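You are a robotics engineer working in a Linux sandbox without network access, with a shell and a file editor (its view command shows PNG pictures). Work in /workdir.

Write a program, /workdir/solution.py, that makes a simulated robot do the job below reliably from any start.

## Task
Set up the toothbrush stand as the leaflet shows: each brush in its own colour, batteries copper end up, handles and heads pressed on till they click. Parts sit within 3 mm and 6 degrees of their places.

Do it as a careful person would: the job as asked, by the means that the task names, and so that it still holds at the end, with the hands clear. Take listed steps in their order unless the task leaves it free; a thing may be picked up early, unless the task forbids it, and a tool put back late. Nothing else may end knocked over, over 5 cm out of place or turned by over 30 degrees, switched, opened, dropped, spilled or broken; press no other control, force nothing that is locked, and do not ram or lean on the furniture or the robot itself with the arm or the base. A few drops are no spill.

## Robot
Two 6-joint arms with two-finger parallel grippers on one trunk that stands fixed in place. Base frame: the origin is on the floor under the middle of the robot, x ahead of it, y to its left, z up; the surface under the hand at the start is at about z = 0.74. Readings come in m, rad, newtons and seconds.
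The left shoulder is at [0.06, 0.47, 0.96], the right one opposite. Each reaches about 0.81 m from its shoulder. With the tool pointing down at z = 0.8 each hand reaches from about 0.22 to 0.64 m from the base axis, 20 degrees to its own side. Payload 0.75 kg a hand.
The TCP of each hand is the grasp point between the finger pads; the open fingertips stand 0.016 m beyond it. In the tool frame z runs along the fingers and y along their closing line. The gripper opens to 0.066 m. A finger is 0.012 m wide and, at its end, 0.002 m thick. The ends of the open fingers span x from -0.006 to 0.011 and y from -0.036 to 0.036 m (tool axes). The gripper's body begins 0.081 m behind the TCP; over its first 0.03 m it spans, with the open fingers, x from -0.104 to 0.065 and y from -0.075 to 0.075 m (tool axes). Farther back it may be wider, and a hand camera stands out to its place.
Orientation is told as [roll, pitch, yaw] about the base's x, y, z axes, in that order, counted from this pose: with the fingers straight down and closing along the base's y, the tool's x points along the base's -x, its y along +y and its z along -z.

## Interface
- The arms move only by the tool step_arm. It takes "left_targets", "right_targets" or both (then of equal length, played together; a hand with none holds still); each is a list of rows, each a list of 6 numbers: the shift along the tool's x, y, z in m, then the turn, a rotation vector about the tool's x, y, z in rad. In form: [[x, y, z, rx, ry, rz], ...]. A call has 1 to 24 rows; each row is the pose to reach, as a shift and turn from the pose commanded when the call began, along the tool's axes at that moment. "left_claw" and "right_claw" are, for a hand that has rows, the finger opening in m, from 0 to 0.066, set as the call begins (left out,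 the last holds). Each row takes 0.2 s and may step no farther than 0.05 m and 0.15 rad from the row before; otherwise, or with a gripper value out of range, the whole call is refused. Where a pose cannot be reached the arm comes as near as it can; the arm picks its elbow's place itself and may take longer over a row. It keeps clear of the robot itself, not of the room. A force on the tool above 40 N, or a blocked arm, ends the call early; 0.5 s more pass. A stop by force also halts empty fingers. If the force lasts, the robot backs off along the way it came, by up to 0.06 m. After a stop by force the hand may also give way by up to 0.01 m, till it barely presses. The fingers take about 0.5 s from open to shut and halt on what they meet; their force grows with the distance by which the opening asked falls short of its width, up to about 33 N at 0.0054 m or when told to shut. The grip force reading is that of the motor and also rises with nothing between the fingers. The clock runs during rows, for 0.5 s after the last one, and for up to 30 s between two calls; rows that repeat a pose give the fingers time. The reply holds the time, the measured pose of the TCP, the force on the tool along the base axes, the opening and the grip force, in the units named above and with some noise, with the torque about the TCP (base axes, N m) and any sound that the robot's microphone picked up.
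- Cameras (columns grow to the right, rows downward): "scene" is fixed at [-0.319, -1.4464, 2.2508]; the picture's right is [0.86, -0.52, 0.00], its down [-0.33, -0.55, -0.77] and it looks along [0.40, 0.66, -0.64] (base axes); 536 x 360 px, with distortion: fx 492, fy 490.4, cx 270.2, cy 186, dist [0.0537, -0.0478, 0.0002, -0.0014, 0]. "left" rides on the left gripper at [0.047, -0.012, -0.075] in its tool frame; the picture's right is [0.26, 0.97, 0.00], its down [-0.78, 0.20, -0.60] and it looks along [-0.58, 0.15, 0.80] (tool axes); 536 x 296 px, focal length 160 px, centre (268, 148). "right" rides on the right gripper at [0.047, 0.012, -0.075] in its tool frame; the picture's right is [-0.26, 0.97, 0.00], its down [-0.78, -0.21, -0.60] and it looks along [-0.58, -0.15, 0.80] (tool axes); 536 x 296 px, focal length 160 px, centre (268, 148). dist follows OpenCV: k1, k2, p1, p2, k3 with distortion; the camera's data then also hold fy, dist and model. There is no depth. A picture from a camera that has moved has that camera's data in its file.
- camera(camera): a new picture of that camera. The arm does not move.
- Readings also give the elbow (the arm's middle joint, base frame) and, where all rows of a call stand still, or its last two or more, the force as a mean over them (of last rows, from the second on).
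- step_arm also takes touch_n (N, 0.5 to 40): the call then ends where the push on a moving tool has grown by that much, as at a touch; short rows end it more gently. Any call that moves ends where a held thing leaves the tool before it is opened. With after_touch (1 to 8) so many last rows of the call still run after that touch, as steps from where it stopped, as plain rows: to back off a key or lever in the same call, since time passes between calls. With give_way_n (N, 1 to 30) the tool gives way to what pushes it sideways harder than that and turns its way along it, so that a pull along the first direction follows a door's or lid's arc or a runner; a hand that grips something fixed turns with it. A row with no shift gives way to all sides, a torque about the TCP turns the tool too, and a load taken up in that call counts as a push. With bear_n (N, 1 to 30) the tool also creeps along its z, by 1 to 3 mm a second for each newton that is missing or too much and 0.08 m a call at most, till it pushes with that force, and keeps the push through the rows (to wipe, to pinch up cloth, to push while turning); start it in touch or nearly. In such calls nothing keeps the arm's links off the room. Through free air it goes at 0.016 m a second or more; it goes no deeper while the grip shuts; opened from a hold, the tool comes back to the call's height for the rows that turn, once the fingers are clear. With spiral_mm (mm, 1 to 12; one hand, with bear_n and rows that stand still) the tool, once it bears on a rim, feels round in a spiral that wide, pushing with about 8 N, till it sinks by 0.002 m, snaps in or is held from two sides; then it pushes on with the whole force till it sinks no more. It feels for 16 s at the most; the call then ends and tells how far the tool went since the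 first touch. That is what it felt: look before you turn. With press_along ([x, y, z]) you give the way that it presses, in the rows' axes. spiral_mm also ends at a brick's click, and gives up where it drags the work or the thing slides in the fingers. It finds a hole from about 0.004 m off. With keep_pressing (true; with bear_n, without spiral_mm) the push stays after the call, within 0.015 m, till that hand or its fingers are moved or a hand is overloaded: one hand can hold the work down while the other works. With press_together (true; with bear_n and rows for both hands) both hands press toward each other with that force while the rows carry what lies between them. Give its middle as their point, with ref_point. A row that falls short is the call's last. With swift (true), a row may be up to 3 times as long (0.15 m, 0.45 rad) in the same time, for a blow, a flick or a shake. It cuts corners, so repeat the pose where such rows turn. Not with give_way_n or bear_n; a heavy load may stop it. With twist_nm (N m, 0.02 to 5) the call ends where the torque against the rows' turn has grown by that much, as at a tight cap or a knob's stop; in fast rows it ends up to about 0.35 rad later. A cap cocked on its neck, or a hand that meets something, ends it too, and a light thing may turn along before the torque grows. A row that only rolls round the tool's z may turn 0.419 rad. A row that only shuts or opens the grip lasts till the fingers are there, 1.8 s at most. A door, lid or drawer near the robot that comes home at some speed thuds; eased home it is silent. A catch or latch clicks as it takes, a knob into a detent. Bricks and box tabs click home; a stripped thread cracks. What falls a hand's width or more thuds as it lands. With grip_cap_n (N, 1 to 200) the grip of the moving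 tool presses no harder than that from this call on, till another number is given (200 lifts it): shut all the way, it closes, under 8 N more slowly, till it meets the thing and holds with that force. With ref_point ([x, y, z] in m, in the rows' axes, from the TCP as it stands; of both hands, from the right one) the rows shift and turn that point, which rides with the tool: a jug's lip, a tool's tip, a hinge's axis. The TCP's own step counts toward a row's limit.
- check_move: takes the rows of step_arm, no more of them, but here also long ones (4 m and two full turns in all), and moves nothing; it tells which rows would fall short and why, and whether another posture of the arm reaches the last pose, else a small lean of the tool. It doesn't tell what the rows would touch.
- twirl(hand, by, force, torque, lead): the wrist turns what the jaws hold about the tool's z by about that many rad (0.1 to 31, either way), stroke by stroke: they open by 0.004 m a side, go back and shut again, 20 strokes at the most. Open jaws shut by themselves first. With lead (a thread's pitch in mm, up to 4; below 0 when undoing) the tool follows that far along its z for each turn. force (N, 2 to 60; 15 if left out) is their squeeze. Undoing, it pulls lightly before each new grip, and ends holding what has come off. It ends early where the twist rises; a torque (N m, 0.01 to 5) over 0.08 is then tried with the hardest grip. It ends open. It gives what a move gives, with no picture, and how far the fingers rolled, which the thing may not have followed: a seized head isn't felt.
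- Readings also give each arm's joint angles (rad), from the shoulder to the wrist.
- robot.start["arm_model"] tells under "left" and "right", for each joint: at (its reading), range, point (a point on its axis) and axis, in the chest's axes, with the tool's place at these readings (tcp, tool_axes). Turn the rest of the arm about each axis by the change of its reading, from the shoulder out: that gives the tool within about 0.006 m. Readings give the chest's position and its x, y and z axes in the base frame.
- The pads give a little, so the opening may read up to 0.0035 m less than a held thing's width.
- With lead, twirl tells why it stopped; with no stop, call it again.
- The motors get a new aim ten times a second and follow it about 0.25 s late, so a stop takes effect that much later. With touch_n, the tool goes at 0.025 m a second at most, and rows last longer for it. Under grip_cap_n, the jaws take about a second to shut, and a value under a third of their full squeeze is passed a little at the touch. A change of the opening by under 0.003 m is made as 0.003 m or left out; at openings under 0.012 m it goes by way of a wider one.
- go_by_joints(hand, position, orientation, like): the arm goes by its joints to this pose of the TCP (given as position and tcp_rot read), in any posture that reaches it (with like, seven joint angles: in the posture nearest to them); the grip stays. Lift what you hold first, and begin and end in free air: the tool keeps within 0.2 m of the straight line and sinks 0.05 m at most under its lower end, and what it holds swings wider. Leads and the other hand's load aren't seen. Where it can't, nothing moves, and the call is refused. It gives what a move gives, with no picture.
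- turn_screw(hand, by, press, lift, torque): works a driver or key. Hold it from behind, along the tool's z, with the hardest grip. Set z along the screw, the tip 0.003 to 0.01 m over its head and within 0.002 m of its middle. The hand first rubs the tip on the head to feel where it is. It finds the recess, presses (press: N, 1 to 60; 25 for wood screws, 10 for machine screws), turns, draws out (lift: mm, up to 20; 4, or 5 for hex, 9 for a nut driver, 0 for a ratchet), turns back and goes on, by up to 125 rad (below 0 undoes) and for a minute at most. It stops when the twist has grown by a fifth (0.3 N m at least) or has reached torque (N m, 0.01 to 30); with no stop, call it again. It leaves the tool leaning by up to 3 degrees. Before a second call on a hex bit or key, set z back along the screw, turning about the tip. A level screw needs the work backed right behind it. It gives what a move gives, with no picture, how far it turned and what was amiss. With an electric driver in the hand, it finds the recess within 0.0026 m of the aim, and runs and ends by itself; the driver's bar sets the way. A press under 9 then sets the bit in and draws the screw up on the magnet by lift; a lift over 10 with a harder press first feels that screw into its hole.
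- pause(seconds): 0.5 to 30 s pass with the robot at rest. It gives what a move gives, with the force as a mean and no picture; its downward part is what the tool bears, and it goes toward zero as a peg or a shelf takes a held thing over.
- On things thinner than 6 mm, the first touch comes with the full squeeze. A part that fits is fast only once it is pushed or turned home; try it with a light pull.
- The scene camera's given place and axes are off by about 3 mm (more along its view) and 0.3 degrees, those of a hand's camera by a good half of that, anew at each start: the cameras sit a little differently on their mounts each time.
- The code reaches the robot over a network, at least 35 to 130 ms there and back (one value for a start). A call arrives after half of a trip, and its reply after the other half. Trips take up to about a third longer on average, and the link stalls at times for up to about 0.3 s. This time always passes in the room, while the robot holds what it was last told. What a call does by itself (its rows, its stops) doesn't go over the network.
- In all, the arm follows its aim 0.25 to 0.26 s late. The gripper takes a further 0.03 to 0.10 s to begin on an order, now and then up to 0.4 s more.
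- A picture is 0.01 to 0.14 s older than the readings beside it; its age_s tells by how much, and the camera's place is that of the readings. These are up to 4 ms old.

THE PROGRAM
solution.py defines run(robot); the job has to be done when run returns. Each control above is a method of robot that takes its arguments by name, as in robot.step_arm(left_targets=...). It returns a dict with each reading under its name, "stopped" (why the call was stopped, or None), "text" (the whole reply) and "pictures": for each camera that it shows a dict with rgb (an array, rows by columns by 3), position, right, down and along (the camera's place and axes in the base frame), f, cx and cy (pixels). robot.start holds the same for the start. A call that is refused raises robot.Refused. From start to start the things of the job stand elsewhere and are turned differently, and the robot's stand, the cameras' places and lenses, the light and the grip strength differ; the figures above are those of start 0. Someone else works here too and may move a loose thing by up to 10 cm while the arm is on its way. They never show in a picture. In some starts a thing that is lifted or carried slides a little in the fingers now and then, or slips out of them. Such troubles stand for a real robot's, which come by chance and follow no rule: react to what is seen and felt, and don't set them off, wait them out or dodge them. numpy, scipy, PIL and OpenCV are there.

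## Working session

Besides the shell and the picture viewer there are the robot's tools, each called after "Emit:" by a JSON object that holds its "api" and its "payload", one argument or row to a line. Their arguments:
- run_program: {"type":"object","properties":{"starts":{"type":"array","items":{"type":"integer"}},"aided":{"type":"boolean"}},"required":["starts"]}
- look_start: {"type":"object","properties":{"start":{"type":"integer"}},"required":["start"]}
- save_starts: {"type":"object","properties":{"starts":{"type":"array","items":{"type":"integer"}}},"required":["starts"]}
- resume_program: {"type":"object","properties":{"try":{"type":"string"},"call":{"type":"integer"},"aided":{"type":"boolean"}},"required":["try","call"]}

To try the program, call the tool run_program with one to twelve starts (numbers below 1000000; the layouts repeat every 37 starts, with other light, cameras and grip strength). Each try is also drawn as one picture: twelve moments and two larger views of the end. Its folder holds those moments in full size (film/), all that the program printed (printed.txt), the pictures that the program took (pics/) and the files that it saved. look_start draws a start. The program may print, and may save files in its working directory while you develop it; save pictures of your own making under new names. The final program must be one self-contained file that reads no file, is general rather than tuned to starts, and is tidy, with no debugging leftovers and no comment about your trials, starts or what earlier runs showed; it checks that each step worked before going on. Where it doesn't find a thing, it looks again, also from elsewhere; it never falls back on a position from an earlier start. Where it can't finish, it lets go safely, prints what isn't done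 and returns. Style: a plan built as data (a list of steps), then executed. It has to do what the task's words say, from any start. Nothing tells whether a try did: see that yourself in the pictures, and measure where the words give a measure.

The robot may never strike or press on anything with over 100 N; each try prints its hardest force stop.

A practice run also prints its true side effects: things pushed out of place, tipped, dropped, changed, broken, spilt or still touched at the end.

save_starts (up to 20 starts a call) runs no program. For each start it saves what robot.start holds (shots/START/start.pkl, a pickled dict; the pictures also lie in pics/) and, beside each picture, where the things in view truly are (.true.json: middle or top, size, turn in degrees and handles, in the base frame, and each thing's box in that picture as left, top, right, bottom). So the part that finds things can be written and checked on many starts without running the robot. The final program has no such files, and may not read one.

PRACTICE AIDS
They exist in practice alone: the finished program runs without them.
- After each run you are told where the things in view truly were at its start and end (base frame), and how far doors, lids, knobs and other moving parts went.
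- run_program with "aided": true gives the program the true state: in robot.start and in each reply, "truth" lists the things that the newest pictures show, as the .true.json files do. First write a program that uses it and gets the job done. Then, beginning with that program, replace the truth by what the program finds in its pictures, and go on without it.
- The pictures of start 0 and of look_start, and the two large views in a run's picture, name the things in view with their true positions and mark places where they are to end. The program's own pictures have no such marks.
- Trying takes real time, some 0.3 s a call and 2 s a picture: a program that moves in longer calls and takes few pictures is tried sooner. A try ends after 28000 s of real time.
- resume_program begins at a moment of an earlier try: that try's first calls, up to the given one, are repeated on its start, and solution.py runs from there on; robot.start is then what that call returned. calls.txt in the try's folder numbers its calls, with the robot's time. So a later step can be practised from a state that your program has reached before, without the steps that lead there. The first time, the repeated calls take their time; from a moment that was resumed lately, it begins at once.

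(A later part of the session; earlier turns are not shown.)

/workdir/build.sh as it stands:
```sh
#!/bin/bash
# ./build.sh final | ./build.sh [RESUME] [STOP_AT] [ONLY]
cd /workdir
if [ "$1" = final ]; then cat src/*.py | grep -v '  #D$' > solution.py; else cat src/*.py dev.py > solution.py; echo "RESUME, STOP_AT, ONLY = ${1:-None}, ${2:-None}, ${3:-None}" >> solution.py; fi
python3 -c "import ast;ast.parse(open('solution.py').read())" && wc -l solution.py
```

```bash
cd /workdir && sed -n 1,340p src/h_job.py
```

```text
# ---------------------------------------------------------------- seating a part

LIGHT, CLICK = (3,), (4, 8, 12, 16, 20, 24)  # the pushes that seat a part, in N
HOVER = 0.03  # how high over its rim a part arrives

# How a kind of part is handled, in mm and degrees: the hand; its headings to choose from, counted from the
# part's; its liked lean; the height of the pads on the part, the part's width there and the fingers' opening;
# whether its front must face as the stand's does; the heights over its seat at which it can catch; the height
# at which it is let go; and the pushes.
Kind = namedtuple("Kind", "hand headings lean grip width opening faced rims low pushes")
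ANY = range(-105, 106, 15)
KINDS = {
    "timer": Kind("left", ANY, 20, 78, 30, 50, False, [10], 0, LIGHT),
    "tube": Kind("right", (0, 15), 30, 50, 29, 62, True, [10], 0, LIGHT),
    "beaker": Kind("left", ANY, 20, 70, 56, 66, False, [10], 0, LIGHT),
    "cup": Kind("left", ANY, 12, 30, 25, 45, False, [15], 0, LIGHT),
    "battery": Kind("left", ANY, 12, 45, 14, 34, False, [40], 14, (1,)),
    "handle": Kind("right", (-15, 0, 15, 30), 5, 45, 25, 43, True, [20, 10], 0, CLICK),
    "head": Kind("right", (0,), 5, 15, 14, 34, True, [18.5], 0, CLICK),
}


def grip_height(part, lean):
    """The more the hand leans, the lower it takes a part, so that the camera still shows its foot."""
    return min(KINDS[part.kind].grip * MM, (0.047 - 0.7 * part.radius) / max(np.sin(lean), 0.1))


def lying_grip(part, foot, axis, way, lean, tilt):
    """The TCP pose that takes a lying part: leant along its axis, tilted about it, the fingertips just off the table."""
    spec, R = KINDS[part.kind], turn(axis * tilt) @ tool_axes(bearing(way * axis), lean)
    rise = max(0, (11 + spec.opening / 2 * abs(tilt)) * MM - part.radius)
    return foot + axis * np.clip(spec.grip * MM, 26 * MM, 0.65 * part.height) + UP * rise - R @ PAD, R


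class Seating:
    """Brings the part in a hand into its seat, by sight and by gentle trial."""

    def __init__(self, job, arm, place, heading):
        self.job, self.arm, self.part, self.place, self.heading = job, arm, arm.held, place, heading
        self.spec, self.base = KINDS[self.part.kind], job.seat(self.part.kind, place)[1]
        self.rims = np.array(self.spec.rims) * MM

    def seat(self):
        return self.job.seat(self.part.kind, self.place)[0]

    def miss(self):
        return self.part.pose()[0] - self.seat()

    def tool(self, height, ahead=0.0):
        """The TCP pose that has the part upright, so high over its seat."""
        yaw = self.job.stand.yaw()
        R = spin(yaw) @ self.part.R.T
        if not self.spec.faced:
            R = spin(yaw + self.heading + np.pi / 2 - bearing(R[:, 1])) @ R
        return self.seat() + UP * height + np.cross(R[:, 1], UP) * ahead - R @ self.part.p, R

    def askew(self):
        twisted = self.spec.faced and abs(wrap(self.part.yaw() - self.job.stand.yaw())) > 3 * DEG
        return twisted or norm(self.part.pose()[1][2, :2]) > 4 * DEG

    def hover(self):
        """Come to just over the rim, with a look at the hold and the stand on the way."""
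        job, arm, rim = self.job, self.arm, self.rims[0]
        job.travel(arm, *self.tool(rim + HOVER, 0.01))
        job.check_hold(arm)
        if job.stand.shown > 30 and job.stand.match < 0.3:
            job.stand.lose()
            raise Trouble("the stand is not where it was")
        arm.move(*self.tool(rim + 0.016), 0.01)
        arm.move(*self.tool(rim + 0.008), 0.003)
        self.descend(rim + 0.004)

    def descend(self, height, aside=0, **options):
        """Centre the part, with a small offset, then lower it to a height over its seat."""
        shift, drop = aside - self.miss() * FLAT, height - self.miss()[2]
        shifts = shift + np.outer(np.linspace(0, drop, int(abs(drop) / (1.5 * MM)) + 2), UP)
        self.arm.nudge(self.part.pose()[0], np.vstack([shifts[:1], shifts]), **options)

    def catch(self, first, aside):
        """Lower the part past its rims, from the first on. The rim on which it came to rest, if any."""
        for rim in self.rims[self.rims <= first]:
            self.descend(max(rim - 0.009, 0) if rim == self.rims[-1] else rim - 0.006, aside, force=np.zeros(3))
            NOTE("down", self.miss() * 1e3, aside * 1e3)  #D
            if self.miss()[2] > rim - 3.5 * MM:
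                return rim
        return None

    def back_off(self, rim):
        """Learn the height from the touch on a rim, and lift the part off it."""
        part = self.part
        part.loosen(0.5)
        twist = part.twist() - self.base.twist()
        rise = (twist[:3] - skew(part.pose()[0]) @ twist[3:])[2:]
        self.job.belief.observe(rise, [rim - 0.5 * MM - self.miss()[2]], [1 * MM])
        self.arm.nudge(part.pose()[0], [UP * (rim + 0.004 - self.miss()[2])] * 2)

    def press(self):
        """Push the part home. True if it clicked or, having no catch, went all the way."""
        arm, low = self.arm, self.spec.low * MM
        p, R = arm.pose()
        p = p + UP * (low - self.miss()[2])
        arm.move(p, R, 0.004, force=np.zeros(3))
        for push in self.spec.pushes:
            if "snap" not in arm.heard and not arm.reply["stopped"]:
                arm.follow(arm.line(p, R, 0.004) * 3, force=-UP * push)
                NOTE("push", push, self.miss() * 1e3, arm.reply[arm.side + "_contact_force"], arm.heard)  #D
        arm.grip(0)
        return "snap" in arm.heard if self.spec.pushes is CLICK else self.miss()[2] < low + 3.5 * MM

    def run(self):
        arm, rim, fresh, lead = self.arm, None, 0, np.zeros(3)
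        arm.heard = ""
        for attempt in range(15):
            if rim is None or attempt - fresh == 3 or self.askew():
                self.hover()
                rim, fresh = self.rims[0], attempt
            self.job.check_hold(arm)
            if self.askew():
                continue
            NOTE("hover", self.miss() * 1e3, self.part.match)  #D
            aside = lead + spin(2.4 * attempt)[:, 0] * 0.7 * MM * max(0, attempt - 2) ** 0.5
            rim = self.catch(rim, aside)
            self.job.stand.loosen(0.5)
            if rim is not None:
                lead = np.clip(0.3 * lead - 0.35 * (self.miss() * FLAT - aside), -2 * MM, 2 * MM)  # against the arm's stray
                self.back_off(rim)
            elif self.press():
                return
            else:
                arm.move(arm.pose()[0] + UP * (self.rims[0] + 0.008 - self.miss()[2]), step=0.005)
        raise Trouble("the %s does not go in" % self.part.name)


# ---------------------------------------------------------------- the job

# For each hand: where it looks for its parts, and where it may put one down.
SPOTS = {"left": [(0.68, 0.38), (0.55, 0.38), (0.55, 0.36), (0.56, 0.52), (0.56, 0.24), (0.38, 0.4), (0.35, 0.15)],
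         "right": [(0.58, -0.28), (0.46, -0.28), (0.46, -0.26), (0.5, -0.42), (0.5, -0.14), (0.3, -0.35), (0.35, -0.1)]}
SHELVES = {"left": [(0.36, 0.3), (0.36, 0.38), (0.3, 0.3), (0.42, 0.2), (0.48, 0.14), (0.55, 0.14)],
           "right": [(0.31, -0.24), (0.31, -0.32), (0.31, -0.42), (0.46, -0.06), (0.53, -0.06)]}


class Job:
    def __init__(self, robot):
        self.robot, self.belief = robot, Belief()
        self.arms = {side: Arm(robot, side, self.belief) for side in ("left", "right")}
        self.stand = Body(self.belief, "stand")
        self.parts = [Body(self.belief, kind) for kind in ("beaker", "timer", "tube")]
        self.parts += [Body(self.belief, kind, colour) for kind in ("handle", "cup", "head") for colour in RINGS]
        self.parts += [Body(self.belief, "battery") for _ in RINGS]
        self.seated, self.benches, self.bench = {}, {"left": (0.32, 0.04, 3 * DEG)}, "left"

    def known(self, *but):
        return [body for body in [self.stand] + self.parts if body.known and body not in but]

    # ---- moving and looking

    def travel(self, arm, p, R, claw=None):
        arm.follow(route(arm, p, R, self.known(arm.held)), None if arm.held else claw)

    def park(self, side):
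        arm = self.arms[side]
        p = np.array([0.3, 0.45 * arm.sign, 1.0])
        if norm(arm.pose()[0] - p) > 0.06:
            self.travel(arm, p, tool_axes(0, 0), OPEN)

    def use(self, side):
        self.park("left" if side == "right" else "right")
        return self.arms[side]

    def look(self, arm, view=None, guide=None):
        """Take a picture and bring the belief up to it; things that don't fit it get no say."""
        view = view or View(arm, arm.picture())
        bodies, before = self.known(), self.belief.save()
        SNAP(self, view)  #D
        view.fit(bodies, guide=guide)
        misfits = [body for body in bodies if body.shown > 20 and body.match < (0.3 if body is arm.held else 0.42)]
        if misfits:
            self.belief.restore(before)
            view.fit(bodies, misfits, None if self.stand in misfits else guide)
        SEEN(self, view)  #D
        return view

    def sees(self, arm, body):
        """Look whether a thing is where it is believed to be."""
        cover = self.look(arm).cover(body, self.known())
        NOTE("expect", body.name, body.match, cover)  #D
        return body.match > 0.33 and cover > 0.2

    def face(self, arm, point, distance, veer=0.0, lean=20 * DEG):
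        """Bring the camera to where it shows a point below the fingers. False if it can't get there."""
        best, points = (np.inf,), hand_points(OPEN, arm.held)
        for heading in bearing(point - arm.shoulder) + veer + np.arange(-60, 61, 15) * DEG:
            for tilt in np.arange(0, 61, 10) * DEG:
                R = tool_axes(heading, tilt)
                p = point - R @ np.array([0.032 - 0.2 * distance, 0, distance])
                cost = (wrap(heading - bearing(point - arm.shoulder) - veer) / 0.4) ** 2 + ((tilt - lean) / 0.3) ** 2
                if cost < best[0]:
                    cost += awkwardness(arm, p, R, points, self.known(arm.held))
                    best = min(best, (cost, p, R), key=lambda choice: choice[0])
        if best[0] < np.inf:
            self.travel(arm, *best[1:], OPEN)
        return best[0] < np.inf

    # ---- finding things

    def sight_stand(self, arm):
        """Find the stand in a new picture, wherever in it it is."""
        view, stand = View(arm, arm.picture()), self.stand
        score, p, R = search_stand(view)
        NOTE("stand score", round(score, 2))  #D
        if score < 0.3:
            return False
        fresh = not stand.known
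        if fresh:
            stand.put(p, R, spread([60, 60, 0.1], [0.05, 0.05, 20]))
        self.look(arm, view, stand_guide(view, stand, p, R))
        if stand.match > 0.55:
            slab = cv2.erode((view.paint(self.known())[1] == 0).astype("u1"), np.ones((7, 7)))
            pixels = view.picture["rgb"][slab > 0]
            pixels = pixels[(pixels.max(1) < 245) & (pixels.max(1) > 50)]
            if len(pixels) > 300:
                arm.gain = pixels.mean() / pixels.mean(0)
        elif fresh:
            stand.lose()
        return stand.match > 0.55

    def find_stand(self, arm):
        spots = [self.stand.p] * 2 * bool(self.stand.p.any())
        spots += [np.array([x, y, TABLE]) for x in (0.54, 0.36) for y in (0, 0.15, -0.15)]
        for k, spot in enumerate(spots):
            if self.face(arm, spot, 0.27, arm.sign * (30 - 30 * (k % 2)) * DEG, 15 * DEG) and self.sight_stand(arm):
                return
        raise Trouble("the stand is not to be seen")

    def calibrate(self, side):
        """Look at the stand from several sides, which shows how the arm and its camera are off."""
        arm = self.use(side)
        self.find_stand(arm)
        for distance, veer, lean in (0.2, -10, 25), (0.15, 45, 35), (0.14, 10, 45):
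            if self.face(arm, self.stand.p + UP * SLAB, distance, arm.sign * veer * DEG, lean * DEG):
                self.sight_stand(arm)

    def survey(self, side):
        """Look over one side of the table till all parts for that hand are found."""
        arm, views = self.use(side), []
        parts = [part for part in self.parts if KINDS[part.kind].hand == side]
        for k, spot in enumerate(SPOTS[side]):
            if self.face(arm, np.array([*spot, TABLE + 0.03]), 0.22, arm.sign * 15 * DEG * (-1) ** k, 25 * DEG):
                views.append(self.look(arm))
            if len(views) < 2:
                continue
            for part in parts:
                if not part.known or (part.shown > 20 and part.match < 0.45):
                    score, foot, _ = search_part(views, part, self.known(part))
                    NOTE("found", part.name, round(score, 2), foot, part.known)  #D
                    if score > 0.38:
                        part.put(foot, np.eye(3), spread([5, 5, 0.3], [0.2, 0.2, 0.1]))
                        part.sunk = 14 * MM if part.kind in ("battery", "tube") else -1
            self.look(arm, views[-1])
            if len(views) > 2 and all(part.known for part in parts):
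                return
        raise Trouble("not to be seen: " + ", ".join(part.name for part in parts if not part.known))

    def read_rows(self):
        """The parts on a board face the same way as its rows; the stand must keep clear of its near corner."""
        rows = [np.array([part.p for part in self.parts if part.kind == kind]) for kind in ("handle", "head")]
        along = np.linalg.svd(np.vstack([row - row.mean(0) for row in rows]))[2][0]
        for part in self.parts:
            if KINDS[part.kind].faced:
                part.R = spin(bearing(along * np.sign(along[1])) - np.pi / 2)
        x, y, _ = rows[1][rows[1][:, 1].argmax()] + np.array([-48, 34, 0]) * MM
        self.benches["right"] = (0.32, max(y + 0.16 - 0.4 * (x - 0.32), -0.02), 20 * DEG)

    def locate(self, arm, part):
        """Look for a lost part, standing or fallen over, first where it was and then round about."""
        views, hint = [], part.p * FLAT + UP * (TABLE + 0.02)
        offsets = [(0, 0), (0, 0), (-0.1, 0), (0, 0.14), (0, -0.14), (0.1, 0)]
        for k, offset in enumerate(offsets):
            if not self.face(arm, hint + [*offset, 0], 0.2, 35 * DEG * (-1) ** k, 15 * DEG):
                continue
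            views.append(self.look(arm))
            if len(views) < 2:
                continue
            finds = [search_part(views, part, self.known(), level, lying) for lying in (False, True) for level in (0, TRAY)]
            score, foot, axis = max(finds, key=lambda find: find[0])
            NOTE("located", part.name, np.array([f[0] for f in finds]), foot, axis)  #D
            if score > 0.4:
                part.rolled |= axis[2] < 0.5
                R = turn(np.cross(UP, axis) * np.pi / 2) @ spin(part.yaw() if axis[2] else bearing(axis))
                part.put(foot, R, spread([5, 5, 3], [0.2, 0.2, 0.1] if axis[2] else [1, 1, 5]))
                self.look(arm, views[-1])
                if part.kind == "tube" and axis[2]:
                    self.read_front(views[-1], part)
                return
        raise Trouble("the %s is not to be seen" % part.name)

    # ---- moving the stand

    def astray(self, p, yaw):
        """How far a pose of the stand is from its bench."""
        *place, wanted = self.benches[self.bench]
        return np.hypot(norm(p[:2] - place), 0.12 * (yaw - wanted))

    def drag(self, side):
        """Slide the stand, ring by ring, to where that hand reaches all of it."""
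        stand, self.bench, (*place, yaw) = self.stand, side, self.benches[side]
        for count in range(9):
            NOTE("drag left", (place - stand.p[:2]) * 1e3, (yaw - stand.yaw()) / DEG)  #D
            if self.astray(stand.p, stand.yaw()) < 0.014 + 0.004 * abs(count - 2):
                return
            strokes = []
            for at in RINGS.values():
                ring = np.array([*at, 31]) * MM
                start, end = stand.p + stand.R @ ring, np.array([*place, TABLE]) + spin(yaw) @ ring
                end = start + (end - start) * min(1, 0.14 / norm(end - start))
                after = slid(stand.p, stand.yaw(), ring, end)
                strokes.append((self.astray(*after) + 0.1 * abs(after[1] - yaw), ring, end, after[1]))
            if not any(self.stroke(*stroke[1:]) for stroke in sorted(strokes, key=lambda stroke: stroke[0])):
                raise Trouble("no hand can take the stand")
        raise Trouble("the stand does not come to its place")

    def stroke(self, ring, end, yaw):
        """Take the stand by a ring and bring that to a point. False if no hand can."""
        stand, best = self.stand, (np.inf,)
        others = [body for body in self.known(stand)
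                  if not (body.parent and body.height <= 0.05 and norm((body.p - ring) * FLAT) < 9 * MM)]
        ends = (stand.p + stand.R @ ring, hand_points(0.046), others), (end - [0.012, 0, 0.012], PALM, [])
        for arm in self.arms.values():
            for lean in np.array([5, 15, 25, 35, 45, 58]) * DEG:
                for heading in np.arange(-90, 91, 15) * DEG:
                    cost = ((lean - 0.15) / 0.5) ** 2 + (arm.pose()[0][1] * arm.sign > 0.3)
                    for point, points, bodies in ends:
                        cost += awkwardness(arm, *holding(point, heading, lean), points, bodies) if cost < best[0] else 0
                    best = min(best, (cost, arm, heading, lean), key=lambda choice: choice[0])
        if best[0] > 8:
            return False
        _, arm, heading, lean = best
```

```bash
cd /workdir && sed -n 341,660p src/h_job.py; cat dev.py
```

```text
        NOTE("stroke", best[0], arm.side, ring * 1e3, heading / DEG, lean / DEG, "expect", yaw / DEG)  #D
        self.use(arm.side)
        self.approach(arm, stand, lambda: holding(stand.p + stand.R @ ring, heading, lean), 0.046, 0.04, 2 * MM)
        arm.grip(0, grip_cap_n=200)
        p, R = holding(end, heading, lean)
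        if arm.gap > 0.02:
            arm.move(p, R, 0.008, force=unit((p - arm.pose()[0]) * FLAT) * 4)
        NOTE("dragged", arm.gap, (arm.pose()[0] - p) * 1e3)  #D
        arm.grip(0.046)
        p, R = arm.pose()
        foot = (p + R @ PAD - spin(yaw) @ ring) * FLAT + UP * TABLE
        stand.put(foot, spin(yaw), spread([5, 5, 0.1], [0.05, 0.05, 15]), pivot=p)
        arm.move(p + UP * 0.08)
        if not self.sight_stand(arm):
            self.find_stand(arm)
        return True

    # ---- taking and placing

    def approach(self, arm, body, grasp, opening, height, within=1.2 * MM):
        """Come down on a grasp from above, looking twice on the way, and centre on it."""
        p, R = grasp()
        self.travel(arm, p + UP * (height + 0.02) + unit(arm.shoulder - p) * 0.01, R, opening)
        for first in True, False:
            body.loosen(1)
            if not self.sees(arm, body):
                body.lose()
                raise Trouble("the %s is not where it was" % body.name)
            p, R = grasp()
            NOTE("over", (arm.pose()[0] - p - UP * height) * 1e3)  #D
            if first or norm((arm.pose()[0] - p) * FLAT) > 3 * MM:
                arm.move(p + UP * (height + 0.004 * first), R, 0.012)
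        arm.move(p + UP * 2 * MM, R, 0.012)
        for _ in range(3):
            self.look(arm)
            p, R = grasp()
            miss = arm.pose()[0] - p
            NOTE("approach miss", miss @ R * 1e3)  #D
            if norm(miss) > 0.014:
                raise Trouble("the hand does not get to the %s" % body.name)
            if abs(miss @ R[:, 1]) < within and norm(miss) < 2 * within:
                break
            arm.nudge(p, [-miss] * 2)

    def seat(self, kind, place):
        """Where a part's foot belongs, and what it goes into or onto."""
        if kind in REAR_RINGS or kind == "cup":
            at = RINGS[place] if kind == "cup" else REAR_RINGS[kind]
            return self.stand.p + self.stand.R @ (np.array([*at, 0]) * MM + UP * SLAB), self.stand
        below, height = {"battery": ("cup", 3), "handle": ("cup", 33), "head": ("handle", 85.5)}[kind]
        base = self.seated[below, place]
        p, R = base.pose()
        return p + R[:, 2] * height * MM, base

    def choose_grip(self, arm, part, place):
        """The hand's headings for taking and for placing, and its lean."""
        spec, (seat, base) = KINDS[part.kind], self.seat(part.kind, place)
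        points, headings = hand_points((spec.opening - 3) * MM), np.array(spec.headings) * DEG
        others, seat, best = self.known(part, base, self.stand), seat + UP * spec.rims[0] * MM, (np.inf,)

        def costs(point, yaw, lean):
            return np.array([awkwardness(arm, *holding(point, yaw + heading, lean), points, others) for heading in headings])

        for lean in np.arange(0, 61, 5) * DEG:
            cost, grip = ((lean / DEG - spec.lean) / 12) ** 2, UP * grip_height(part, lean)
            if cost < best[0]:
                here = costs(part.p + grip, part.yaw(), lean)
                there = np.maximum(*(costs(seat + grip + UP * rise, self.stand.yaw(), lean) for rise in (-0.008, HOVER)))
                if part.kind == "handle":  # the camera should face the button
                    here += ((headings - 5 * DEG) / (20 * DEG)) ** 2
                i, j = [np.argmin(here + there)] * 2 if spec.faced else (here.argmin(), there.argmin())
                best = min(best, (cost + here[i] + there[j], headings[i], headings[j], lean))
        if best[0] == np.inf:
            raise Trouble("the %s hand can't bring the %s to its place" % (arm.side, part.name))
        NOTE("grip", part.name, np.r_[best[0], np.array(best[1:]) / DEG])  #D
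        return best[1:]

    def take(self, arm, part, heading, lean):
        grip, heading = grip_height(part, lean), heading + part.yaw()
        self.approach(arm, part, lambda: holding(part.p + UP * grip, heading, lean),
                      KINDS[part.kind].opening * MM, part.height - grip + 0.025)
        self.lift(arm, part)

    def lift(self, arm, part):
        """Shut the fingers on a part and raise it a little."""
        arm.grip(0, grip_cap_n=25 if part.kind in REAR_RINGS else 200)
        NOTE("gap", arm.gap, arm.reply[arm.side + "_grasp_force"])  #D
        if abs(arm.gap - KINDS[part.kind].width * MM) > 0.008:
            part.lose()
            raise Trouble("the fingers missed the %s" % part.name)
        (p, R), axis = arm.pose(), part.R[:, 2]
        point = part.p + axis * ((p + R @ PAD - part.p) @ axis)
        axes = turn(np.cross(axis, unit(axis - R[:, 1] * (axis @ R[:, 1])))) @ part.R
        part.put(part.p - R[:, 1] * ((point - p) @ R[:, 1]), axes, spread([1, 0.2, 1], [0.4, 2, 0.4]), arm, PAD)
        arm.held = part
        arm.imprint, part.sunk = Imprint(self.look(arm), part), -1
        arm.move(p + UP * 0.028, step=0.01)
        part.loosen(0.7)
        arm.imprint = Imprint(self.check_hold(arm), part)

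    def check_hold(self, arm):
        """Measure how the part sits in the fingers now."""
        view, part = View(arm, arm.picture()), arm.held
        arm.imprint.follow(view, part)
        self.look(arm, view)
        if part.kind in ("handle", "head") and abs(self.read_front(view, part)) > 5 * DEG:
            arm.imprint = Imprint(view, part)
        NOTE("held", part.p * 1e3, np.arctan2(-part.R[0, 2], -part.R[2, 2]) / DEG, part.match)  #D
        return view

    def read_front(self, view, part):
        """Bring the belief up to the way that a part faces in a view; tell by how much it had turned."""
        score, angle = search_front(view, part)
        NOTE("front", part.name, score, angle / DEG)  #D
        if score < 0.32:
            return 0.0
        angle -= np.clip(angle, -DEG, DEG)
        part.R, part.rolled = part.R @ spin(angle), False
        return angle

    def release(self, arm, foot, sigma, parent=None):
        """Let go of a part that stands upright, and lift the fingers off it or, at a stretch, draw them back."""
        part, arm.held = arm.held, None
        arm.grip((KINDS[part.kind].opening - 3) * MM)
        part.put(foot, spin(part.yaw()), sigma, parent)
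        p, R = arm.pose()
        above = p * FLAT + UP * (foot[2] + part.height + 0.03)
        if norm(above - 0.2 * R[:, 2] - arm.shoulder) > 0.575:
            above = p + UP * 0.012 - np.cross(R[:, 1], UP) * 0.04
        arm.move(above, step=0.012)

    def shelf(self, arm, part, foot, axes):
        """The best way to put down a part that has this foot and these axes in the tool's frame.

        It is stood up or, failing that, laid where it can be stood up from: (cost, its foot, its axis, the tool's axes).
        """
        points, others, best = hand_points(KINDS[part.kind].opening * MM), self.known(part), (np.inf,)
        spots = [np.array([*spot, TABLE]) for spot in SHELVES[arm.side]]
        spots = [spot for spot in spots if clearance(spot[None] + UP * 0.02, others) > 0.04]
        for lying, spot, yaw in product((False, True), spots, np.arange(-180, 180, 15) * DEG):
            if lying:
                R = tool_axes(yaw, np.arctan(-axes[2, 2] / axes[0, 2]))
                axis = unit(R @ axes[:, 2] * FLAT)
                cost, spot = 30, spot + UP * part.radius - axis * part.height / 2
                if cost < best[0]:
                    cost += min(awkwardness(arm, *lying_grip(part, spot, axis, way, -way * 45 * DEG, 0), points, others)
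                                for way in (1, -1))
            else:
                cost, axis, R = KINDS[part.kind].faced * yaw ** 2, UP, spin(yaw) @ axes.T
            if cost < best[0]:
                cost += awkwardness(arm, spot - R @ foot, R, points, others)
                best = min(best, (cost, spot, axis, R), key=lambda choice: choice[0])
        return best

    def set_down(self, arm):
        """Put the held part on a free spot of the table."""
        part = arm.held
        best = self.shelf(arm, part, part.p, part.R)
        if best[0] == np.inf:
            raise Trouble("there is no room to put the %s down" % part.name)
        _, foot, axis, axes = best
        NOTE("shelf", best[0], foot, axis)  #D

        def tool(height):
            R = turn(np.cross(axes @ part.R[:, 2], axis)) @ axes
            return foot + UP * height - R @ part.p, R

        self.travel(arm, *tool(0.04))
        self.check_hold(arm)
        arm.move(*tool(0.012), 0.01)
        arm.move(*tool(-0.002 if axis[2] else 0.003), 0.003, force=-UP * 2 * axis[2])
        self.release(arm, part.pose()[0] * FLAT + UP * TABLE, spread([2, 2, 0.3], [0.2, 0.2, 2]))
        if not axis[2]:
            part.lose()

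    def tell_ends(self, arm, part):
        """Look at a fallen part from near by, and believe it to lie whichever way round fits better."""
        self.face(arm, part.p + part.R[:, 2] * part.height / 2, 0.09, 0, 10 * DEG)
        view, before, fits = View(arm, arm.picture()), self.belief.save(), []
        for p, R in (part.p, part.R), (part.p + part.R[:, 2] * part.height, part.R * [1, -1, -1]):
            self.belief.restore(before)
            part.put(p, R, spread([5, 5, 3], [1, 1, 5]))
            self.look(arm, view)
            bulb = view.project(part.p + np.arange(16, 28)[None, :, None] * MM * part.R[:, 2])
            sand = np.median(sample(view.hsv, bulb)[..., 1]) * (part.kind == "timer")
            NOTE("end", part.name, part.match, float(sand), part.R[:, 2])  #D
            fits.append((part.match + 4 * sand, self.belief.save()))
        self.belief.restore(max(fits, key=lambda fit: fit[0])[1])

    def pick_up(self, arm, part):
        """Take a fallen part, if possible so far aslant that a turn of the wrist stands it up, and put it down."""
        opening, best = KINDS[part.kind].opening * MM, (np.inf,)
        points, others = hand_points(opening), self.known(part)
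        tilts = np.array([0, 15, -15] if part.radius > 0.01 else [0]) * DEG
        for grip in product((1, -1), np.arange(-60, 61, 15) * DEG, tilts):
            p, R = lying_grip(part, part.p, part.R[:, 2], *grip)
            cost = awkwardness(arm, p, R, points, others) + 10 * abs(grip[2])
            if cost < best[0]:
                best = min(best, (cost + self.shelf(arm, part, (part.p - p) @ R, R.T @ part.R)[0], grip))
        if best[0] == np.inf:
            part.lose()
            raise Trouble("the %s lies where the hand can't take it" % part.name)
        NOTE("pick up", part.name, best[0], np.array(best[1]))  #D
        self.approach(arm, part, lambda: lying_grip(part, part.p, part.R[:, 2], *best[1]), opening, part.radius + 0.025)
        self.lift(arm, part)
        self.set_down(arm)

    def ready(self, arm, part):
        """Have a part stand where it is known to be."""
        for _ in range(3):
            if not part.known:
                self.locate(arm, part)
            if part.R[2, 2] > 0.5:
                return
            self.tell_ends(arm, part)
            self.pick_up(arm, part)
        raise Trouble("the %s does not stay upright" % part.name)

    def fit(self, kind, place):
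        """Take a part, seat it, and see that it is there."""
        arm = self.use(KINDS[kind].hand)
        part = min((part for part in self.parts if part.kind == kind and part.colour in (None, place)
                    and part.parent is None), key=lambda part: (part.known, part.p[1]))
        self.ready(arm, part)
        taking, placing, lean = self.choose_grip(arm, part, place)
        self.take(arm, part, taking, lean)
        if part.rolled and kind in ("handle", "head"):
            part.R = part.R @ spin(120 * DEG)  # so that it is put down with another side forward
            raise Trouble("the front of the %s is not to be seen" % part.name)
        Seating(self, arm, place, placing).run()
        part.sunk = -1 if KINDS[kind].pushes is CLICK else (KINDS[kind].rims[0] + 3) * MM
        self.release(arm, self.seat(kind, place)[0], spread([0.7, 0.7, 1], [0.5, 0.5, 2]), self.stand)
        if KINDS[kind].pushes is not CLICK:
            self.inspect(arm, part)
        self.seated[kind, place] = part
        NOTE("placed", part.name, part.p * 1e3, part.match)  #D

    def inspect(self, arm, part):
        """See that a part stands in its seat, if need be from elsewhere, and that the tube stands square."""
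        top = part.pose()[0] + UP * part.height
        again = (self.face(arm, top, 0.06, veer * DEG, lean * DEG) and self.sees(arm, part)
                 for veer, lean in ((0, 45), (40, 25), (-40, 25)))
        if not (self.sees(arm, part) or any(again)):
            part.lose()
            raise Trouble("the %s is not in its place" % part.name)
        if part.kind == "tube" and self.face(arm, top, 0.05, 0, 10 * DEG):
            self.read_front(self.look(arm), part)
            if abs(wrap(part.yaw() - self.stand.yaw())) > 3 * DEG:
                part.put(*part.pose(), spread(1, 0.5))
                raise Trouble("the tube stands askew")

    # ---- after a trouble

    def free_hands(self):
        """Put down what a hand holds, and raise the open fingers clear of things."""
        for arm in self.arms.values():
            if arm.held:
                self.set_down(arm)
            p = arm.pose()[0]
            if p[2] < TABLE + 0.13:
                arm.grip(max(arm.gap + 0.012, 0.035))
                arm.move(p * FLAT + UP * (TABLE + 0.13))

    def let_go(self):
        """Leave the table with empty hands."""
        for step in self.free_hands, lambda: self.park("right"), lambda: self.park("left"):
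            try:
                step()
            except (Trouble, self.robot.Refused) as trouble:
                print("Trouble in letting go -", trouble)

    def recover(self):
        self.free_hands()
        if not self.stand.known:
            self.find_stand(self.use(self.bench))
        if self.seated and self.astray(self.stand.p, self.stand.yaw()) > 0.045:
            self.drag(self.bench)


PLAN = ([("calibrate", "left"), ("calibrate", "right"), ("survey", "right"), ("read_rows",), ("survey", "left"),
         ("drag", "left")]
        + [("fit", kind, None) for kind in ("beaker", "timer", "tube")]
        + [("fit", kind, colour) for kind in ("cup", "battery") for colour in reversed(RINGS)]
        + [("drag", "right")]
        + [("fit", kind, colour) for kind in ("handle", "head") for colour in RINGS]
        + [("park", "right"), ("park", "left")])
TRIES = 6


def run(robot):
    job = Job(robot)
    job = RESUMED or job  #D
    for k, (name, *details) in enumerate(PLAN):
        CHECKPOINT(job, name, *details)  #D
        for attempt in range(TRIES):
            try:
                if attempt:
                    job.recover()
                getattr(job, name)(*details)
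                break
            except (Trouble, robot.Refused) as trouble:
                NOTE("TROUBLE", trouble)  #D
                print("Trouble in", name, *details, "-", trouble)
        else:
            print("Not done:", "; ".join(" ".join(filter(None, step)) for step in PLAN[k:]))
            job.let_go()
            return


import pickle, traceback, time
LOG = dict(calls=[], snaps=[], notes=[], pics=0)
def NOTE(*a):
    f = lambda x: np.round(x, 3 if np.abs(x).max() < 2 and np.ndim(x) == 0 or np.abs(x).max() < 1 else 1).tolist() if isinstance(x, (np.ndarray, float, list)) and len(np.ravel(x)) else x
    LOG["notes"].append("%d " % len(LOG["calls"]) + " ".join(str(f(x)) for x in a))
def _state(job):
    al = [job.stand] + job.parts + [a.camera for a in job.arms.values()]
    par = lambda b: None if b.parent is None else b.parent.side if isinstance(b.parent, Arm) else al.index(b.parent)
    return dict(sunk={i: getattr(b, "sunk", -1) for i, b in enumerate(al)}, bodies=[(b.p, b.R, par(b), b.known, b.match, b.shown) for b in al], arms={s: (a.q, a.errors, a.gap, a.gain) for s, a in job.arms.items()})
def SNAP(job, view):
    LOG["snaps"].append(dict(call=len(LOG["calls"]), pic=view.picture["n"], side=view.arm.side, before=_state(job), cov=job.belief.cov.astype("f4") if KEEP_COV else None))
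def SEEN(job, view):
    LOG["snaps"][-1]["after"] = _state(job)
    bad = ["%s %.2f/%d" % (b.name, b.match, b.shown) for b in job.known() if b.shown > 20 and b.match < 0.45]
    if bad: NOTE("   snap", len(LOG["snaps"]) - 1, "poor:", "; ".join(bad))
KEEP_COV = True
class Spy:
    def __init__(s, robot): s.r = robot; s.start = robot.start; s.Refused = robot.Refused
    def __getattr__(s, name):
        def call(**k):
            r = getattr(s.r, name)(**k)
            if name == "camera":
                LOG["pics"] += 1; r["pictures"][k["camera"]]["n"] = LOG["pics"]
            LOG["calls"].append((name, {a: b for a, b in k.items() if "targets" not in a}, {a: b for a, b in r.items() if a not in ("pictures", "text")}))
            if r.get("stopped"): NOTE("STOP", r["stopped"])
            t = r.get("text", "")
            if "heard" in r: NOTE("HEARD", r["heard"])
            for w in ("short by",):
                if w in t: NOTE("TEXT", t[max(0, t.find(w) - 60):t.find(w) + 80].replace("\n", " ")); break
            return r
        return call
_send = Arm.send
def _logged_send(self, commands, claw=None, **o):
    q0 = self.q; c0 = self.command; t = _send(self, commands, claw, **o)
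    LOG.setdefault("sends", []).append((len(LOG["calls"]), self.side, q0, c0, self.command, self.q, self.friction.copy(), self.reply[self.side + "_contact_force"], self.reply[self.side + "_torque"], commands[max(-len(commands), -3)]))
    return t
Arm.send = _logged_send
import io, os, glob, types
class _P(pickle.Pickler):
    def persistent_id(s, o):
        if isinstance(o, Spy): return "robot"
        if isinstance(o, type) and globals().get(o.__name__) is o and o.__module__ == Body.__module__: return o.__name__
class _U(pickle.Unpickler):
    def persistent_load(s, n): return s.robot if n == "robot" else globals()[n]
def CHECKPOINT(job, *step):
    NOTE("==", *step); f = io.BytesIO(); _P(f).dump(job); LOG.setdefault("points", {})[len(LOG["calls"])] = (step, f.getvalue())
    if step == STOP_AT: raise Stop()
    LOG["step"] = step
RESUMED = None
class Stop(Exception): pass
_run = run
def run(robot):
    global RESUMED, PLAN
    t = time.time(); spy = Spy(robot); LOG["start"] = dict(robot.start)
    if RESUME:
        old = pickle.load(open(sorted(glob.glob("/workdir/runs/%s*" % RESUME[0]))[-1] + "/log.pkl", "rb"))
        step, blob = old["points"][RESUME[1]]; u = _U(io.BytesIO(blob)); u.robot = spy; RESUMED = u.load()
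        for b in [RESUMED.stand] + RESUMED.parts: b.pieces = pieces_of(b.kind, b.colour); b.__dict__.setdefault("rolled", False); b.__dict__.setdefault("sunk", 0.011 if b.kind in ("battery", "tube") or b.parent else -1)
        PLAN = PLAN[PLAN.index(step):]; spy.start = LOG["start"] = old["start"]; LOG["calls"] = [("old", {}, {})] * RESUME[1]
        if ONLY: PLAN = ONLY
    try:
        _run(spy)
    except Stop:
        pass
    except Exception:
        NOTE(traceback.format_exc()[-900:]); print(traceback.format_exc()[-200:])
    if "truth" in LOG["start"]:
        LOG["end"] = robot.camera(camera="scene")["truth"]; LOG["pics"] += 1
    NOTE("real", time.time() - t, "cpu", time.process_time())
    pickle.dump(LOG, open("log.pkl", "wb")); open("notes.txt", "w").write("\n".join(LOG["notes"]) + "\n")
_cp = CHECKPOINT
def CHECKPOINT(job, *step):
    _cp(job, *step)
    if step == ("park", "left") and "truth" in LOG["start"]:
        arm = job.arms["left"]; s = job.stand
        job.travel(arm, s.p + s.R @ np.array([-0.038, -0.015, 0.245]), tool_axes(s.yaw() - np.pi / 2, 25 * DEG), OPEN); arm.picture()
DROPS = None
_fo = Arm.follow
def _dropping_follow(self, path, claw=None, force=None, **o):
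    part = self.held
    if DROPS and part and part.kind in DROPS and force is None and len(path) > 2:
        mode = DROPS[part.kind]; lift = len(path) < 6
        if (mode == 0) == lift:
            del DROPS[part.kind]; n = len(path) if lift else int(len(path) * mode)
            _fo(self, path[:n]); NOTE("TEXT forced drop", part.name, mode, part.pose()[0])
            self.grip(self.gap + 0.014); self.grip(0.0)
    return _fo(self, path, claw, force, **o)
Arm.follow = _dropping_follow
_run2 = run
def run(robot):
    global DROPS
    if os.path.exists("/workdir/DROP"):
        rng = np.random.default_rng(int(robot.start["pictures"]["left"]["rgb"].sum()))
        kinds = open("/workdir/DROP").read().split()
        DROPS = {k: rng.choice([0, 0.35, 0.45, 0.5, 0.6]) for k in rng.choice(kinds[1:], int(kinds[0]), replace=False)}
    _run2(robot)
```

```bash
cd /workdir && echo "2 timer tube cup battery handle head" > DROP && ./build.sh && cp -r src old/src_029 && cat j.py n.sh
```

```text
1678 solution.py
"summary of runs: j.py RUN"
import pickle,glob,sys,numpy as np,re,collections
Z=dict(timer=798.5,tube=818.5,beaker=796.5,cup=777.5,battery=785,handle=842,head=913)
def local(lists):
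    out={}; stray=[]
    for n,T in enumerate(lists):
        S=[t for t in T if 'stand' in t['name']]
        if not S: continue
        S=S[0]; a=np.radians(S['yaw']+90); R=np.array([[np.cos(a),np.sin(a)],[-np.sin(a),np.cos(a)]])
        for t in T:
            k=t['name'].split()[-1]
            if k not in Z: continue
            p=R@(np.array(t['centre'][:2])-S['centre'][:2])*1e3
            G={'timer':[(32,90)],'tube':[(32,5)],'beaker':[(30,-88)]}.get(k,[(-38-2*(k=='head'),y) for y in (97.5,32.5,-32.5,-97.5)])
            d,i=min((np.hypot(*(p-g)),i) for i,g in enumerate(G)); dz=t['centre'][2]*1e3-Z[k]
            if d>20:
                if n==0 and t['tilt']>5: stray.append('%s LYING %s'%(k,t['centre']))
                continue
            dy=(t['yaw']-S['yaw']+180)%360-180 if k in('tube','handle','head') else 0
            out.setdefault((k,i),(d,dy,dz,t['tilt'],n))
    bad=['%s%d:%.1f/%+d/z%+.0f/t%d(age%d)'%(*k,*v) for k,v in out.items() if v[0]>2.4 or abs(v[1])>3 or abs(v[2])>1.6 or v[3]>2]
    return '%d/19 max %.1fmm yaw'%(len(out),max([v[0] for v in out.values()]+[0]))+' '+','.join('%+d'%out[k][1] for k in sorted(out) if k[0] in('tube','handle','head'))+' '+' '.join(bad+stray)
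for d in sorted(glob.glob('/workdir/runs/%s*'%sys.argv[1])):
    try: L=pickle.load(open(d+'/log.pkl','rb'))
    except Exception as e: print(d,e); continue
    N=L['notes']; print(d.split('/')[-1],*L.get('step'),N[-1].split()[0],'| NOT DONE' if 'Not done' in open(d+'/printed.txt').read() else '|',local([L['end']]+[c[2].get('truth',[]) for c in L['calls'][::-1]]) if 'end' in L else '')
    pk=[];cur=None
    for n in N:
        w=n.split()+['','']
        if w[1]=='==': cur=[w[3][:3] if w[2]=='fit' else w[2],0]; pk.append(cur)
        if w[1] in('hover','stroke'): cur[1]+=1
    print('   tries',' '.join('%s%d'%tuple(x) for x in pk if x[1]>1),'| slips',' '.join('%s,%s@%s'%(*n.split()[-2:],n.split()[0]) for n in dict((tuple(n.split()[-2:]),n) for n in N[::-1] if n.split()[1:2]==['slip'] and np.hypot(*map(float,n.split()[-2:]))>1.9).values())[:200],
      '| fronts',' '.join('%.2f,%d@%s'%(*map(float,n.split()[-2:]),n.split()[0]) for n in N if n.split()[1:2]==['front'] and (abs(float(n.split()[-1]))>4.5 or float(n.split()[-2])<.5))[:200])
    for n in N:
        if re.search('STOP|TEXT|HEARD (?!snap)|TROUBLE|Error',n): print('   ',n[:120])
#!/bin/bash
# n.sh RUN from to [grep -v pattern]
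d=$(ls -d /workdir/runs/${1/./}* | tail -1); awk -v a=${2:-0} -v b=${3:-99999} '($1>=a && $1<=b) || $1 !~ /^[0-9]+$/' $d/notes.txt | cut -c1-150 | grep -Ev "${4:-zzzz}"
```

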